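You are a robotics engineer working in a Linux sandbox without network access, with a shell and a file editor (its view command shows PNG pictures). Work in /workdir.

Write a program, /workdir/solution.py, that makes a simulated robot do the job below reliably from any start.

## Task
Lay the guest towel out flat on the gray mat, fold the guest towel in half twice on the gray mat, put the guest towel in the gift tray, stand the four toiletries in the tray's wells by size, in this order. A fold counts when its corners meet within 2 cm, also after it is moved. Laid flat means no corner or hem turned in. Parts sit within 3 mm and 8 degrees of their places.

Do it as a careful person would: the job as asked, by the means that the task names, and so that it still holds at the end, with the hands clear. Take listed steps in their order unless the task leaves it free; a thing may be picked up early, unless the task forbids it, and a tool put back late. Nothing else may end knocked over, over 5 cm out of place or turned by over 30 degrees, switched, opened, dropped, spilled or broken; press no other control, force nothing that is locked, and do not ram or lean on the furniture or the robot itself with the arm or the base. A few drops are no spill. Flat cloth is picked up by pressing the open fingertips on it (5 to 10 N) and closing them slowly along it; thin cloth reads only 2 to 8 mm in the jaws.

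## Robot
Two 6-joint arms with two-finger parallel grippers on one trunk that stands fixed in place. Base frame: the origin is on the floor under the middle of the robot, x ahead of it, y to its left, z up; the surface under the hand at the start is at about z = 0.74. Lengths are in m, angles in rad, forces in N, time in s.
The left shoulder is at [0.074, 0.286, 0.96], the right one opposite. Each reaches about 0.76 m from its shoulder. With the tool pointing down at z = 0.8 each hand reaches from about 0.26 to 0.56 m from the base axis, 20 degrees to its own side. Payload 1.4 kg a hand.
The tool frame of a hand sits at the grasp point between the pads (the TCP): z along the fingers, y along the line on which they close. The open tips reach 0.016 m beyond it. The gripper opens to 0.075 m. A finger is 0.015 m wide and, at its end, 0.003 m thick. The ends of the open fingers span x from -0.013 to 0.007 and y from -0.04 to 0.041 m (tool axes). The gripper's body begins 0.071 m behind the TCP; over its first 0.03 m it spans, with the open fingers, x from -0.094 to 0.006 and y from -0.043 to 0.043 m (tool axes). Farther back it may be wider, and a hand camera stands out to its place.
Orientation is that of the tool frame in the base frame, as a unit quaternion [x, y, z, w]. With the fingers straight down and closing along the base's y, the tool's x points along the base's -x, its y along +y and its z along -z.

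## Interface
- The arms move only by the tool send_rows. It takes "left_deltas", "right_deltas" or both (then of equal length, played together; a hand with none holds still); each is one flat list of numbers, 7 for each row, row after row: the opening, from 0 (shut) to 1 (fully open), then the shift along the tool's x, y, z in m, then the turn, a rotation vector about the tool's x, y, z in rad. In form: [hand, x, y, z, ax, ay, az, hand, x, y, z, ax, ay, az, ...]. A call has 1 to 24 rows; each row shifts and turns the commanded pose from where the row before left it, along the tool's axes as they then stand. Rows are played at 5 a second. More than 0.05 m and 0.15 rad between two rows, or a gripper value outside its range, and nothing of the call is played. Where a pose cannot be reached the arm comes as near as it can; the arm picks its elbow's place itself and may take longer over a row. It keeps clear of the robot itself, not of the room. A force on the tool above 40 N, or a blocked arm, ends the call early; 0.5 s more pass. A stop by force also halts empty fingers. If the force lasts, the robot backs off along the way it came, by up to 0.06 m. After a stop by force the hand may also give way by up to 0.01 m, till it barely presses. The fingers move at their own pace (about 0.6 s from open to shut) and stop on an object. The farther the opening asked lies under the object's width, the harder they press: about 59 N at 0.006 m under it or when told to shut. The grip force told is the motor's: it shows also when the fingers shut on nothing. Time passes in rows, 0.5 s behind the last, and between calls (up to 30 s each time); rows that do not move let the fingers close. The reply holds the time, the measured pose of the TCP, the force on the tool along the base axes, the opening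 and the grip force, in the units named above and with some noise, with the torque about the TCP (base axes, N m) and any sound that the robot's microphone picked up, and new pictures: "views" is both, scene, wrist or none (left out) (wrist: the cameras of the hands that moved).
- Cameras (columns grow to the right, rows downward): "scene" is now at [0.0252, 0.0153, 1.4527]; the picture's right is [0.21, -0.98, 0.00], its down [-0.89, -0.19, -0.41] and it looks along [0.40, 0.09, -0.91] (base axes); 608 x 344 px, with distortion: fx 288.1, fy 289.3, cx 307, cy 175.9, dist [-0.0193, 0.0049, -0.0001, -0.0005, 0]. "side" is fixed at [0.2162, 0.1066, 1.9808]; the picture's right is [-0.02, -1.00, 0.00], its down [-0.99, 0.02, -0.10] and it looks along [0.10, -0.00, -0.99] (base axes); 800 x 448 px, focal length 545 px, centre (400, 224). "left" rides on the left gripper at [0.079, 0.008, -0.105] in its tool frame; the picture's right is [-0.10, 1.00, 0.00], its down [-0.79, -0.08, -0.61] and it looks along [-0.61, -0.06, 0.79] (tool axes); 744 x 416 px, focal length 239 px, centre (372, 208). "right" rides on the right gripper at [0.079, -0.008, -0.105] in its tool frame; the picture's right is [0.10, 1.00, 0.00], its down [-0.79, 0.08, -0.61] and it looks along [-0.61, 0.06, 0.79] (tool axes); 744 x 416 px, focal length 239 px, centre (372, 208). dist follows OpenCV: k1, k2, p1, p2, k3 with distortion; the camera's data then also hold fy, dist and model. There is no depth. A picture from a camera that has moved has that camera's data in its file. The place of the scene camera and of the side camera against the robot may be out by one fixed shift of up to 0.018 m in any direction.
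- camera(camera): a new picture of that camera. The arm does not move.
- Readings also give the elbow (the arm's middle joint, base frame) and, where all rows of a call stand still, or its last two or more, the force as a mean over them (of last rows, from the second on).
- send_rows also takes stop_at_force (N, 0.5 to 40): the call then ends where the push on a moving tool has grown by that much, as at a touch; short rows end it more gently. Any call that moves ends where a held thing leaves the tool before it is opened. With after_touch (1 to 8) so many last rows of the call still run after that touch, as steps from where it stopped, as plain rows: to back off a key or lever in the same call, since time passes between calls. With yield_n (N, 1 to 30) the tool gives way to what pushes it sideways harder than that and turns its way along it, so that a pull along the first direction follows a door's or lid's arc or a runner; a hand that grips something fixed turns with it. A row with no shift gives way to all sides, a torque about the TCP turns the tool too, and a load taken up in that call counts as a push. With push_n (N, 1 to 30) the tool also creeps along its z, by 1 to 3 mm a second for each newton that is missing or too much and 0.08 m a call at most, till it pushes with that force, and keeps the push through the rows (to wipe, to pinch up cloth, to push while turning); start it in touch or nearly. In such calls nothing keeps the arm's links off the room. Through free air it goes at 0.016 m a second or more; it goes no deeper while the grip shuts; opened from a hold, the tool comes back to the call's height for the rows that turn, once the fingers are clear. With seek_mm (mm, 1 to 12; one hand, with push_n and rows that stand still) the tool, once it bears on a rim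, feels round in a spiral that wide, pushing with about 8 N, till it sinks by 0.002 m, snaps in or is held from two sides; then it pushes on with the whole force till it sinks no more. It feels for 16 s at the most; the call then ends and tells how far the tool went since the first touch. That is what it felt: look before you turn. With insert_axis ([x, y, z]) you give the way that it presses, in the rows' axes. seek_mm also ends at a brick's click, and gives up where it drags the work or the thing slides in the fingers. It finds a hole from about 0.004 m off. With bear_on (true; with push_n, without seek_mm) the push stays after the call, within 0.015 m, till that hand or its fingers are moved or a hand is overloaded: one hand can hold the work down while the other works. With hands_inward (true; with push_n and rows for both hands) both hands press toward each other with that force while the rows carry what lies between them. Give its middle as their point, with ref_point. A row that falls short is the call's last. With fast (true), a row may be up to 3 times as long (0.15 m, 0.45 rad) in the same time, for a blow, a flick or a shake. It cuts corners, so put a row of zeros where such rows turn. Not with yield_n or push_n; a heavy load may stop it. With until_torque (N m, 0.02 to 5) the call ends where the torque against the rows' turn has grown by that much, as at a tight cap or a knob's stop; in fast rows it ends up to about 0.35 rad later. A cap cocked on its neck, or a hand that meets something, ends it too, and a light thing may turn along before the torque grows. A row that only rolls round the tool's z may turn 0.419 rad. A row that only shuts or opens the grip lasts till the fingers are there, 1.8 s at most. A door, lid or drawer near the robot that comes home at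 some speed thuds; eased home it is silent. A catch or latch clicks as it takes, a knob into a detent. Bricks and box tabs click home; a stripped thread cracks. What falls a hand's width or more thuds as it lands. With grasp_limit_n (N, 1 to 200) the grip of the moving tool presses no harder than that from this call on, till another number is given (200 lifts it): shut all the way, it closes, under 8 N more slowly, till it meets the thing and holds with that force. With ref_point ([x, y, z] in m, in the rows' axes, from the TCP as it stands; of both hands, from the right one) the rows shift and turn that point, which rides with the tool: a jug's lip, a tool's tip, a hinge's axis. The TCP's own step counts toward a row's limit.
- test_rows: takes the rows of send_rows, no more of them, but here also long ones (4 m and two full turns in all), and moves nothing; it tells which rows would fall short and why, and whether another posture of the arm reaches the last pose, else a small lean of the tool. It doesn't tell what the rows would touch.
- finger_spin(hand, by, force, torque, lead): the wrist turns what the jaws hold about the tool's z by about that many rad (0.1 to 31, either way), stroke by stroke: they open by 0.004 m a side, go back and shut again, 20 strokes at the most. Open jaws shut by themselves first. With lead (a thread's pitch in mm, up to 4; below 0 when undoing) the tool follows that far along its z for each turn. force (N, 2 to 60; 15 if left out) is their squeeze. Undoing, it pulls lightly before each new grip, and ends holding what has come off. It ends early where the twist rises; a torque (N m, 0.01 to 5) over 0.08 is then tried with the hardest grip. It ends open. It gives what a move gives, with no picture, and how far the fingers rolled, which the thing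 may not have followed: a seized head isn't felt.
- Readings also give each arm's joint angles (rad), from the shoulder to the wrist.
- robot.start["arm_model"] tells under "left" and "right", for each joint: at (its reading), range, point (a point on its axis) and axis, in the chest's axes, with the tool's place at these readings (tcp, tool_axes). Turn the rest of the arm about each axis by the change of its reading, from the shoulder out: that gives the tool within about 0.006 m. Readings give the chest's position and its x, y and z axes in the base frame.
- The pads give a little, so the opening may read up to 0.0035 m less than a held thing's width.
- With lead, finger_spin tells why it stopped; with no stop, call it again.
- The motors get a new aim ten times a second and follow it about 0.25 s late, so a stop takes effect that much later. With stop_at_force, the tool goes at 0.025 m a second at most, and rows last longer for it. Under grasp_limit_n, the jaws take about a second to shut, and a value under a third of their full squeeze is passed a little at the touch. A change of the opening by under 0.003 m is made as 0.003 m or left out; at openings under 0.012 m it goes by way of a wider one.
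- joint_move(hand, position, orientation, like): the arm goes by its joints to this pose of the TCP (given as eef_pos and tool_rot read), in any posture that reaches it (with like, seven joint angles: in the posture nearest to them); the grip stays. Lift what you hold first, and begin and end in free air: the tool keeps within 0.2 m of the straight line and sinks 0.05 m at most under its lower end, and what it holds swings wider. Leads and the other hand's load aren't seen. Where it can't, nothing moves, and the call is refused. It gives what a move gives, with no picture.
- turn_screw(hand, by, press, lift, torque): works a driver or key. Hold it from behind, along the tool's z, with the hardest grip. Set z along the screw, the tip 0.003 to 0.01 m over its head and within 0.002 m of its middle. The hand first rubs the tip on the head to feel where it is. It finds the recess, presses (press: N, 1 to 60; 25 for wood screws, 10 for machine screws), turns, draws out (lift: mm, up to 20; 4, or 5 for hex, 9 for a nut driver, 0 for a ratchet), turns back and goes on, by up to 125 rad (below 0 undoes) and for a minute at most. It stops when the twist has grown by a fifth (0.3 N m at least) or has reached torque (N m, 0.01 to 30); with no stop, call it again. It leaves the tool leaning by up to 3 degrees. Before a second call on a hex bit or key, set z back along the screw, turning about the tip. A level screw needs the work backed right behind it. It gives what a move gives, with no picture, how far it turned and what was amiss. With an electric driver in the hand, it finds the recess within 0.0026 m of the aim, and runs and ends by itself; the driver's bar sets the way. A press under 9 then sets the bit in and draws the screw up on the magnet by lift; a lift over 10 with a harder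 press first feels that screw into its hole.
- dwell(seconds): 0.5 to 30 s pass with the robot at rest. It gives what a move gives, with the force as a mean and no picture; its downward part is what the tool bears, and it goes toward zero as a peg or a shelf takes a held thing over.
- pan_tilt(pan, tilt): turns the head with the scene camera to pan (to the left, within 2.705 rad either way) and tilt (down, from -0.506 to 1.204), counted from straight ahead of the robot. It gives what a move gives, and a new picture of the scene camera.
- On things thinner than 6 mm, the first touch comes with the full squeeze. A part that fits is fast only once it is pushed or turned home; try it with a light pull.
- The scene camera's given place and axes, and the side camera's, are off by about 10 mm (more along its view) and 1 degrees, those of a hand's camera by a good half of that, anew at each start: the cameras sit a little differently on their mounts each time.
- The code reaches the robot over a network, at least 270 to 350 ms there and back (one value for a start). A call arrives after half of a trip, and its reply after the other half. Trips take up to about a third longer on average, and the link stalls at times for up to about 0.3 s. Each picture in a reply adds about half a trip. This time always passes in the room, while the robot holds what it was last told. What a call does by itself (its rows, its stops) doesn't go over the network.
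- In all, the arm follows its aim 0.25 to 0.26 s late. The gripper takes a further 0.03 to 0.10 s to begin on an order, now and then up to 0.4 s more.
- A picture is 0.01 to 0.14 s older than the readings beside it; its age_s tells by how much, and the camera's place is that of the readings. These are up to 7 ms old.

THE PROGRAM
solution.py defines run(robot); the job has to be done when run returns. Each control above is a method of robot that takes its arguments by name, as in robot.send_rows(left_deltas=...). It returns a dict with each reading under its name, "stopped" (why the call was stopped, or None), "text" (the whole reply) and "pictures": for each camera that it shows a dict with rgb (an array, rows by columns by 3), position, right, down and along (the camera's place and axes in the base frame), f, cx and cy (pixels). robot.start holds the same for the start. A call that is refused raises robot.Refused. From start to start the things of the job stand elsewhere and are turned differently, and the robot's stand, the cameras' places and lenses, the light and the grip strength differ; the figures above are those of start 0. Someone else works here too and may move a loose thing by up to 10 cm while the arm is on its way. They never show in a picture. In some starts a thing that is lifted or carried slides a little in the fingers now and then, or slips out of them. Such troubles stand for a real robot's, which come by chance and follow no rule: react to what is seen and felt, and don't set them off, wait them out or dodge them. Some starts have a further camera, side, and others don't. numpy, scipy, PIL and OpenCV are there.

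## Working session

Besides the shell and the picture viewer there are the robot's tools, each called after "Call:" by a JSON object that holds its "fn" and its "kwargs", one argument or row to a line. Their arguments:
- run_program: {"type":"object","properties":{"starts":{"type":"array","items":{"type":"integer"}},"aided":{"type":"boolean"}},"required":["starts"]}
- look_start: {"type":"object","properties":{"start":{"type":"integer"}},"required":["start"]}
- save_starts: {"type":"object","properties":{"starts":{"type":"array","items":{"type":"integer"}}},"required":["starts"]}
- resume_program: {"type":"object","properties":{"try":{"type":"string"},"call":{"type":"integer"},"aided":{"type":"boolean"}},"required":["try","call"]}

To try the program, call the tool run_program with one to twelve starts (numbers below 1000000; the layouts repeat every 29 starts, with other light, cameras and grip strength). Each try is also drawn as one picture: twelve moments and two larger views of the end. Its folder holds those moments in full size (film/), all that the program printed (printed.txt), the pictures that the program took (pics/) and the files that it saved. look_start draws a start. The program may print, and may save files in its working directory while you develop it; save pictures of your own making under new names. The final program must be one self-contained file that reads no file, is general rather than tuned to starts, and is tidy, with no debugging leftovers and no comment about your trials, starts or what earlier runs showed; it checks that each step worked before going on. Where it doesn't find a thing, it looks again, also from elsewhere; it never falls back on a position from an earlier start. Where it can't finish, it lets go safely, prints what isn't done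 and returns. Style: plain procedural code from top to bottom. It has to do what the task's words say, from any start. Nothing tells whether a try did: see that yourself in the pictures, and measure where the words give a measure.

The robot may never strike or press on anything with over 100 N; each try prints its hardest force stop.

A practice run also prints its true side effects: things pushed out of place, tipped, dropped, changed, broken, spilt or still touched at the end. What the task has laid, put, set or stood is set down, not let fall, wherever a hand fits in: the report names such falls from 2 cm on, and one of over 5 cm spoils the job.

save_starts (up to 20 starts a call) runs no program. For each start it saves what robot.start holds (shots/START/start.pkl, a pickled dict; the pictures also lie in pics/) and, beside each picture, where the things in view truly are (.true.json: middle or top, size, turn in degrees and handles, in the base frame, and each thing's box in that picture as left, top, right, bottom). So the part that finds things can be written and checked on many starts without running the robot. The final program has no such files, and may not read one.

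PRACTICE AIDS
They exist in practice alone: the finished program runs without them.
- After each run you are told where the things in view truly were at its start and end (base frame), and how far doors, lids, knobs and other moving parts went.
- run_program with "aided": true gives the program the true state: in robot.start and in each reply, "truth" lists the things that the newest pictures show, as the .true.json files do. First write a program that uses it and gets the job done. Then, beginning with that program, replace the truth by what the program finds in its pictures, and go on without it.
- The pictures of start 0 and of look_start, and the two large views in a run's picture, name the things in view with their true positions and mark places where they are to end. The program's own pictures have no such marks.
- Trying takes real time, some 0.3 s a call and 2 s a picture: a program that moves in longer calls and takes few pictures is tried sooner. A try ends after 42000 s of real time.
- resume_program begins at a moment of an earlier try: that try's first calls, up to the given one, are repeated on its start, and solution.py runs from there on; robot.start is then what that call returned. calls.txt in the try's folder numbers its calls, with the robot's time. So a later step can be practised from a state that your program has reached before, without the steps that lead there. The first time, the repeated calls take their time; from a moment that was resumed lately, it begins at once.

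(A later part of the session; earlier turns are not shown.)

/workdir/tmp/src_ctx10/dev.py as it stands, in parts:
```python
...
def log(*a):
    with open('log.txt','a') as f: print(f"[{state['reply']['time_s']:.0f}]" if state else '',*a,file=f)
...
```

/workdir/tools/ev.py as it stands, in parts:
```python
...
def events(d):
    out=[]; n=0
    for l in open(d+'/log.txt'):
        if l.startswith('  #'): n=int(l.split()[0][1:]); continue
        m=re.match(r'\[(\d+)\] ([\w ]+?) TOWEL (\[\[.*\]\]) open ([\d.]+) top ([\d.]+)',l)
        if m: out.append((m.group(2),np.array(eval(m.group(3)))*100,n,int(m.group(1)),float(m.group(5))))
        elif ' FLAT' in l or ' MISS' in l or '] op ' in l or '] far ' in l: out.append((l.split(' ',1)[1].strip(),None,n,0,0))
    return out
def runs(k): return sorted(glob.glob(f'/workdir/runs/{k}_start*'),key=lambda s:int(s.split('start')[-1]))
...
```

Call:
{"fn": "run_program", "kwargs": {
  "starts": [1047,1074,1108,1141,1175,1201,1226,1265,1297,1329,1359,1391],
  "aided": true
}}

```text
start 1047: the program ran to its end; ended at 279 s after 117 calls; force stops 0; side effects: none; picture: runs/026_start1047/film.png
truly, at the start (base frame, m): guest towel middle [0.443, 0.432, 0.761], its own corners [[0.403, 0.538, 0.743], [0.375, 0.381, 0.743], [0.344, 0.329, 0.743], [0.457, 0.526, 0.787]], 31% lying open; gray mat top [0.421, 0.24, 0.74], turned -90.0 degrees; gift tray top [0.452, -0.006, 0.755], turned -87.0 degrees; gift tray middle [0.454, -0.042, 0.762], turned -87.0 degrees; hand cream pot middle [0.285, -0.033, 0.774], turned -87.0 degrees; rose oil vial middle [0.292, -0.159, 0.785], turned -87.0 degrees; bath salts tube middle [0.281, 0.047, 0.779], turned -87.0 degrees; balm stick middle [0.298, -0.115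, 0.783], turned 85.0 degrees; black prep board middle [0.414, -0.044, 0.745], turned -87.0 degrees
truly, at the end (base frame, m): guest towel middle [0.39, 0.353, 0.747], its own corners [[0.444, 0.539, 0.749], [0.442, 0.537, 0.757], [0.461, 0.175, 0.756], [0.47, 0.18, 0.743]], 51% lying open; gray mat top [0.421, 0.24, 0.74], turned -90.0 degrees; gift tray middle [0.454, -0.042, 0.762], turned -87.0 degrees; hand cream pot middle [0.285, -0.033, 0.774], turned -87.0 degrees; rose oil vial middle [0.292, -0.159, 0.785], turned -87.0 degrees; bath salts tube middle [0.281, 0.047, 0.779], turned -87.0 degrees; balm stick middle [0.298, -0.115, 0.783], turned 85.0 degrees; black prep board middle [0.414, -0.044, 0.745], turned -87.0 degrees

start 1074: the program ran to its end; ended at 298 s after 112 calls; force stops 0; side effects: none; picture: runs/026_start1074/film.png
truly, at the start (base frame, m): guest towel middle [0.393, 0.382, 0.761], its own corners [[0.353, 0.488, 0.743], [0.325, 0.331, 0.743], [0.294, 0.279, 0.743], [0.407, 0.476, 0.787]], 31% lying open; gray mat top [0.371, 0.19, 0.74], turned -90.0 degrees; gift tray top [0.401, 0.048, 0.755], turned -90.0 degrees; gift tray middle [0.401, 0.012, 0.762], turned -90.0 degrees; hand cream pot middle [0.331, -0.257, 0.771], turned 178.0 degrees; rose oil vial middle [0.25, -0.209, 0.785], turned -108.0 degrees; bath salts tube middle [0.233, -0.012, 0.779], turned -90.0 degrees; balm stick middle [0.233, -0.16, 0.783], turned -90.0 degrees; black prep board middle [0.361, -0.11, 0.745], turned -90.0 degrees
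truly, at the end (base frame, m): guest towel middle [0.318, 0.433, 0.748], its own corners [[0.224, 0.234, 0.748], [0.466, 0.314, 0.743], [0.346, 0.509, 0.743], [0.402, 0.529, 0.748]], 61% lying open; gray mat top [0.371, 0.19, 0.74], turned -90.0 degrees; gift tray top [0.403, 0.045, 0.755], turned -90.0 degrees; gift tray middle [0.403, 0.009, 0.762], turned -90.0 degrees; hand cream pot middle [0.331, -0.257, 0.771], turned 178.0 degrees; rose oil vial middle [0.25, -0.209, 0.785], turned -108.0 degrees; bath salts tube middle [0.233, -0.012, 0.779], turned -90.0 degrees; balm stick middle [0.233, -0.16, 0.783], turned -90.0 degrees; black prep board middle [0.361, -0.11, 0.745], turned -90.0 degrees

start 1108: the program ran to its end; ended at 322 s after 134 calls; force stops 0; side effects: none; picture: runs/026_start1108/film.png
truly, at the start (base frame, m): guest towel middle [0.493, 0.432, 0.761], its own corners [[0.453, 0.538, 0.743], [0.425, 0.381, 0.743], [0.394, 0.329, 0.743], [0.507, 0.526, 0.787]], 31% lying open; gray mat top [0.471, 0.24, 0.74], turned -90.0 degrees; gift tray top [0.501, -0.024, 0.755], turned -90.0 degrees; gift tray middle [0.501, -0.06, 0.762], turned -90.0 degrees; hand cream pot middle [0.333, -0.042, 0.774], turned -90.0 degrees; rose oil vial middle [0.327, -0.19, 0.785], turned 85.0 degrees; bath salts tube middle [0.333, 0.038, 0.779], turned -90.0 degrees; balm stick middle [0.333, -0.11, 0.783], turned -90.0 degrees; black prep board middle [0.461, -0.06, 0.745], turned -90.0 degrees
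truly, at the end (base frame, m): guest towel middle [0.401, 0.381, 0.747], its own corners [[0.499, 0.542, 0.743], [0.505, 0.548, 0.748], [0.411, 0.203, 0.75], [0.413, 0.189, 0.753]], 51% lying open; gray mat top [0.471, 0.24, 0.74], turned -90.0 degrees; gift tray top [0.501, -0.024, 0.755], turned -90.0 degrees; gift tray middle [0.501, -0.06, 0.762], turned -90.0 degrees; hand cream pot middle [0.333, -0.042, 0.774], turned -90.0 degrees; rose oil vial middle [0.327, -0.19, 0.785], turned 85.0 degrees; bath salts tube middle [0.333, 0.038, 0.779], turned -90.0 degrees; balm stick middle [0.333, -0.11, 0.783], turned -90.0 degrees; black prep board middle [0.461, -0.06, 0.745], turned -90.0 degrees

start 1141: the program ran to its end; ended at 309 s after 159 calls; force stops 13, the hardest at 40 N; side effects: none; picture: runs/026_start1141/film.png
truly, at the start (base frame, m): guest towel middle [0.393, 0.432, 0.761], its own corners [[0.353, 0.538, 0.743], [0.325, 0.381, 0.743], [0.294, 0.329, 0.743], [0.407, 0.526, 0.787]], 31% lying open; gray mat top [0.371, 0.24, 0.74], turned -90.0 degrees; gift tray top [0.505, 0.069, 0.755], turned 178.0 degrees; gift tray middle [0.469, 0.071, 0.762], turned 178.0 degrees; hand cream pot middle [0.255, 0.001, 0.774], turned -89.0 degrees; rose oil vial middle [0.258, -0.125, 0.785], turned -89.0 degrees; bath salts tube middle [0.358, -0.121, 0.779], turned 92.0 degrees; balm stick middle [0.284, 0.064, 0.783], turned 167.0 degrees; black prep board middle [0.383, -0.014, 0.745], turned -89.0 degrees
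truly, at the end (base frame, m): guest towel middle [0.34, 0.403, 0.753], its own corners [[0.26, 0.33, 0.743], [0.379, 0.522, 0.756], [0.425, 0.554, 0.743], [0.306, 0.455, 0.767]], 39% lying open; gray mat top [0.371, 0.24, 0.74], turned -90.0 degrees; gift tray top [0.505, 0.069, 0.755], turned 178.0 degrees; gift tray middle [0.469, 0.071, 0.762], turned 178.0 degrees; hand cream pot middle [0.255, 0.001, 0.774], turned -89.0 degrees; rose oil vial middle [0.258, -0.125, 0.785], turned -89.0 degrees; bath salts tube middle [0.358, -0.121, 0.779], turned 92.0 degrees; balm stick middle [0.284, 0.064, 0.783], turned 167.0 degrees; black prep board middle [0.383, -0.014, 0.745], turned -89.0 degrees

start 1175: the program ran to its end; ended at 467 s after 188 calls; force stops 0; side effects: none; picture: runs/026_start1175/film.png
truly, at the start (base frame, m): guest towel middle [0.493, 0.532, 0.761], its own corners [[0.453, 0.638, 0.743], [0.425, 0.481, 0.743], [0.394, 0.429, 0.743], [0.507, 0.626, 0.787]], 31% lying open; gray mat top [0.471, 0.34, 0.74], turned -90.0 degrees; gift tray top [0.501, 0.076, 0.755], turned -90.0 degrees; gift tray middle [0.501, 0.04, 0.762], turned -90.0 degrees; hand cream pot middle [0.333, 0.058, 0.774], turned -90.0 degrees; rose oil vial middle [0.333, -0.068, 0.785], turned -90.0 degrees; bath salts tube middle [0.333, 0.138, 0.779], turned -90.0 degrees; balm stick middle [0.335, -0.02, 0.783], turned 11.0 degrees; black prep board middle [0.461, 0.04, 0.745], turned -90.0 degrees
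truly, at the end (base frame, m): guest towel middle [0.463, 0.082, 0.774], its own corners [[0.531, 0.163, 0.78], [0.513, 0.076, 0.758], [0.537, 0.05, 0.758], [0.575, 0.037, 0.758]], 29% lying open; gray mat top [0.471, 0.34, 0.74], turned -90.0 degrees; gift tray top [0.501, 0.072, 0.755], turned -90.0 degrees; gift tray middle [0.501, 0.036, 0.762], turned -90.0 degrees; hand cream pot middle [0.333, 0.058, 0.774], turned -90.0 degrees; rose oil vial middle [0.333, -0.068, 0.785], turned -90.0 degrees; bath salts tube middle [0.333, 0.138, 0.779], turned -90.0 degrees; balm stick middle [0.335, -0.02, 0.783], turned 11.0 degrees; black prep board middle [0.461, 0.04, 0.745], turned -90.0 degrees

start 1201: the program ran to its end; ended at 329 s after 133 calls; force stops 0; side effects: none; picture: runs/026_start1201/film.png
truly, at the start (base frame, m): guest towel middle [0.343, 0.382, 0.761], its own corners [[0.303, 0.488, 0.743], [0.275, 0.331, 0.743], [0.244, 0.279, 0.743], [0.357, 0.476, 0.787]], 31% lying open; gray mat top [0.321, 0.19, 0.74], turned -90.0 degrees; gift tray top [0.396, 0.039, 0.755], turned -83.0 degrees; gift tray middle [0.401, 0.004, 0.762], turned -83.0 degrees; hand cream pot middle [0.21, -0.057, 0.774], turned -90.0 degrees; rose oil vial middle [0.211, -0.183, 0.785], turned -90.0 degrees; bath salts tube middle [0.21, 0.023, 0.779], turned -90.0 degrees; balm stick middle [0.29, -0.203, 0.783], turned -176.0 degrees; black prep board middle [0.339, -0.074, 0.745], turned -90.0 degrees
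truly, at the end (base frame, m): guest towel middle [0.349, 0.38, 0.747], its own corners [[0.41, 0.189, 0.743], [0.398, 0.205, 0.753], [0.398, 0.567, 0.75], [0.426, 0.561, 0.747]], 55% lying open; gray mat top [0.321, 0.19, 0.74], turned -90.0 degrees; gift tray middle [0.401, 0.004, 0.762], turned -83.0 degrees; hand cream pot middle [0.21, -0.057, 0.774], turned -90.0 degrees; rose oil vial middle [0.211, -0.183, 0.785], turned -90.0 degrees; bath salts tube middle [0.21, 0.023, 0.779], turned -90.0 degrees; balm stick middle [0.29, -0.203, 0.783], turned -176.0 degrees; black prep board middle [0.339, -0.074, 0.745], turned -90.0 degrees

start 1226: the program ran to its end; ended at 325 s after 127 calls; force stops 0; side effects: none; picture: runs/026_start1226/film.png
truly, at the start (base frame, m): guest towel middle [0.393, 0.482, 0.761], its own corners [[0.353, 0.588, 0.743], [0.325, 0.431, 0.743], [0.294, 0.379, 0.743], [0.407, 0.576, 0.787]], 31% lying open; gray mat top [0.371, 0.29, 0.74], turned -90.0 degrees; gift tray top [0.401, 0.026, 0.755], turned -90.0 degrees; gift tray middle [0.401, -0.01, 0.762], turned -90.0 degrees; hand cream pot middle [0.233, 0.008, 0.774], turned -90.0 degrees; rose oil vial middle [0.233, -0.118, 0.785], turned -90.0 degrees; bath salts tube middle [0.233, 0.088, 0.779], turned -90.0 degrees; balm stick middle [0.233, -0.06, 0.783], turned -90.0 degrees; black prep board middle [0.361, -0.01, 0.745], turned -90.0 degrees
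truly, at the end (base frame, m): guest towel middle [0.374, 0.403, 0.747], its own corners [[0.441, 0.586, 0.744], [0.425, 0.593, 0.749], [0.436, 0.223, 0.748], [0.427, 0.215, 0.744]], 53% lying open; gray mat top [0.371, 0.29, 0.74], turned -90.0 degrees; gift tray top [0.401, 0.026, 0.755], turned -90.0 degrees; gift tray middle [0.401, -0.01, 0.762], turned -90.0 degrees; hand cream pot middle [0.233, 0.008, 0.774], turned -90.0 degrees; rose oil vial middle [0.233, -0.118, 0.785], turned -90.0 degrees; bath salts tube middle [0.233, 0.088, 0.779], turned -90.0 degrees; balm stick middle [0.233, -0.06, 0.783], turned -90.0 degrees; black prep board middle [0.361, -0.01, 0.745], turned -90.0 degrees

start 1265: the program ran to its end; ended at 451 s after 182 calls; force stops 0; side effects: none; picture: runs/026_start1265/film.png
truly, at the start (base frame, m): guest towel middle [0.493, 0.432, 0.761], its own corners [[0.453, 0.538, 0.743], [0.425, 0.382, 0.743], [0.394, 0.329, 0.743], [0.507, 0.526, 0.787]], 31% lying open; gray mat top [0.471, 0.24, 0.74], turned -90.0 degrees; gift tray top [0.541, 0.047, 0.755], turned -173.0 degrees; gift tray middle [0.506, 0.043, 0.762], turned -173.0 degrees; hand cream pot middle [0.324, -0.039, 0.774], turned -90.0 degrees; rose oil vial middle [0.324, -0.165, 0.785], turned -90.0 degrees; bath salts tube middle [0.324, 0.041, 0.779], turned -90.0 degrees; balm stick middle [0.324, -0.107, 0.783], turned -90.0 degrees; black prep board middle [0.452, -0.057, 0.745], turned -90.0 degrees
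truly, at the end (base frame, m): guest towel middle [0.528, 0.027, 0.772], its own corners [[0.626, -0.011, 0.763], [0.575, 0.119, 0.758], [0.59, 0.118, 0.758], [0.604, 0.108, 0.767]], 29% lying open; gray mat top [0.471, 0.24, 0.74], turned -90.0 degrees; gift tray top [0.542, 0.047, 0.755], turned -173.0 degrees; gift tray middle [0.506, 0.043, 0.762], turned -173.0 degrees; hand cream pot middle [0.324, -0.039, 0.774], turned -90.0 degrees; rose oil vial middle [0.324, -0.165, 0.785], turned -90.0 degrees; bath salts tube middle [0.324, 0.041, 0.779], turned -90.0 degrees; balm stick middle [0.324, -0.107, 0.783], turned -90.0 degrees; black prep board middle [0.452, -0.057, 0.745], turned -90.0 degrees

start 1297: the program ran to its end; ended at 336 s after 145 calls; force stops 3, the hardest at 50 N; side effects: none; picture: runs/026_start1297/film.png
truly, at the start (base frame, m): guest towel middle [0.493, 0.432, 0.761], its own corners [[0.453, 0.538, 0.743], [0.425, 0.381, 0.743], [0.394, 0.329, 0.743], [0.507, 0.526, 0.787]], 31% lying open; gray mat top [0.471, 0.24, 0.74], turned -90.0 degrees; gift tray top [0.525, 0.072, 0.755], turned -103.0 degrees; gift tray middle [0.517, 0.037, 0.762], turned -103.0 degrees; hand cream pot middle [0.408, -0.212, 0.77], turned 109.0 degrees; rose oil vial middle [0.333, -0.168, 0.785], turned -90.0 degrees; bath salts tube middle [0.333, 0.038, 0.779], turned -90.0 degrees; balm stick middle [0.333, -0.11, 0.783], turned -90.0 degrees; black prep board middle [0.461, -0.06, 0.745], turned -90.0 degrees
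truly, at the end (base frame, m): guest towel middle [0.349, 0.406, 0.75], its own corners [[0.373, 0.283, 0.743], [0.31, 0.256, 0.743], [0.409, 0.588, 0.743], [0.408, 0.584, 0.749]], 47% lying open; gray mat top [0.471, 0.24, 0.74], turned -90.0 degrees; gift tray top [0.525, 0.072, 0.755], turned -103.0 degrees; gift tray middle [0.517, 0.037, 0.762], turned -103.0 degrees; hand cream pot middle [0.408, -0.212, 0.77], turned 109.0 degrees; rose oil vial middle [0.333, -0.168, 0.785], turned -90.0 degrees; bath salts tube middle [0.333, 0.038, 0.779], turned -90.0 degrees; balm stick middle [0.333, -0.11, 0.783], turned -90.0 degrees

start 1329: the program ran to its end; ended at 493 s after 193 calls; force stops 0; side effects: none; picture: runs/026_start1329/film.png
truly, at the start (base frame, m): guest towel middle [0.443, 0.532, 0.761], its own corners [[0.403, 0.638, 0.743], [0.375, 0.482, 0.743], [0.344, 0.429, 0.743], [0.457, 0.626, 0.787]], 31% lying open; gray mat top [0.421, 0.34, 0.74], turned -90.0 degrees; gift tray top [0.446, 0.089, 0.755], turned -90.0 degrees; gift tray middle [0.447, 0.053, 0.762], turned -90.0 degrees; hand cream pot middle [0.278, 0.07, 0.774], turned -90.0 degrees; rose oil vial middle [0.279, -0.056, 0.785], turned -90.0 degrees; bath salts tube middle [0.278, 0.15, 0.779], turned -90.0 degrees; balm stick middle [0.296, -0.015, 0.783], turned 106.0 degrees; black prep board middle [0.407, 0.052, 0.745], turned -90.0 degrees
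truly, at the end (base frame, m): guest towel middle [0.411, 0.093, 0.773], its own corners [[0.518, 0.029, 0.76], [0.524, 0.039, 0.77], [0.343, 0.002, 0.774], [0.502, 0.048, 0.758]], 27% lying open; gray mat top [0.421, 0.34, 0.74], turned -90.0 degrees; gift tray top [0.447, 0.089, 0.755], turned -90.0 degrees; gift tray middle [0.447, 0.053, 0.762], turned -90.0 degrees; hand cream pot middle [0.278, 0.07, 0.774], turned -90.0 degrees; rose oil vial middle [0.279, -0.056, 0.785], turned -90.0 degrees; bath salts tube middle [0.278, 0.15, 0.779], turned -90.0 degrees; balm stick middle [0.296, -0.015, 0.783], turned 106.0 degrees; black prep board middle [0.407, 0.052, 0.745], turned -90.0 degrees

start 1359: the program ran to its end; ended at 451 s after 182 calls; force stops 0; side effects: none; picture: runs/026_start1359/film.png
truly, at the start (base frame, m): guest towel middle [0.393, 0.432, 0.761], its own corners [[0.353, 0.538, 0.743], [0.325, 0.382, 0.743], [0.294, 0.329, 0.743], [0.407, 0.526, 0.787]], 31% lying open; gray mat top [0.371, 0.24, 0.74], turned -90.0 degrees; gift tray top [0.487, 0.047, 0.755], turned -155.0 degrees; gift tray middle [0.454, 0.032, 0.762], turned -155.0 degrees; hand cream pot middle [0.233, -0.042, 0.774], turned -90.0 degrees; rose oil vial middle [0.335, -0.23, 0.755], turned 2.0 degrees; bath salts tube middle [0.233, 0.038, 0.779], turned -90.0 degrees; balm stick middle [0.289, -0.234, 0.751], turned -1.0 degrees; black prep board middle [0.361, -0.06, 0.745], turned -90.0 degrees
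truly, at the end (base frame, m): guest towel middle [0.511, 0.042, 0.778], its own corners [[0.48, -0.029, 0.758], [0.473, -0.029, 0.765], [0.484, -0.044, 0.766], [0.463, -0.041, 0.77]], 19% lying open; gray mat top [0.371, 0.24, 0.74], turned -90.0 degrees; gift tray top [0.487, 0.047, 0.755], turned -155.0 degrees; gift tray middle [0.454, 0.032, 0.762], turned -155.0 degrees; hand cream pot middle [0.233, -0.042, 0.774], turned -90.0 degrees; rose oil vial middle [0.335, -0.23, 0.755], turned 2.0 degrees; bath salts tube middle [0.233, 0.038, 0.779], turned -90.0 degrees; balm stick middle [0.289, -0.234, 0.751], turned -1.0 degrees; black prep board middle [0.361, -0.06, 0.745], turned -90.0 degrees

start 1391: the program ran to its end; ended at 396 s after 163 calls; force stops 0; side effects: none; picture: runs/026_start1391/film.png
truly, at the start (base frame, m): guest towel middle [0.393, 0.432, 0.761], its own corners [[0.353, 0.538, 0.743], [0.325, 0.381, 0.743], [0.294, 0.329, 0.743], [0.407, 0.526, 0.787]], 31% lying open; gray mat top [0.371, 0.24, 0.74], turned -90.0 degrees; gift tray top [0.486, 0.023, 0.755], turned 168.0 degrees; gift tray middle [0.451, 0.03, 0.762], turned 168.0 degrees; hand cream pot middle [0.315, -0.155, 0.774], turned 160.0 degrees; rose oil vial middle [0.384, -0.167, 0.785], turned 0.0 degrees; bath salts tube middle [0.248, 0.047, 0.779], turned -146.0 degrees; balm stick middle [0.246, -0.167, 0.783], turned -176.0 degrees; black prep board middle [0.369, -0.043, 0.745], turned -92.0 degrees
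truly, at the end (base frame, m): guest towel middle [0.456, 0.61, 0.753], its own corners [[0.538, 0.676, 0.743], [0.53, 0.681, 0.751], [0.531, 0.684, 0.757], [0.544, 0.658, 0.756]], 28% lying open; gray mat top [0.371, 0.24, 0.74], turned -90.0 degrees; gift tray top [0.486, 0.023, 0.755], turned 168.0 degrees; gift tray middle [0.451, 0.03, 0.762], turned 168.0 degrees; hand cream pot middle [0.315, -0.155, 0.774], turned 160.0 degrees; rose oil vial middle [0.384, -0.167, 0.785], turned 0.0 degrees; bath salts tube middle [0.248, 0.047, 0.779], turned -146.0 degrees; balm stick middle [0.246, -0.167, 0.783], turned -176.0 degrees
```

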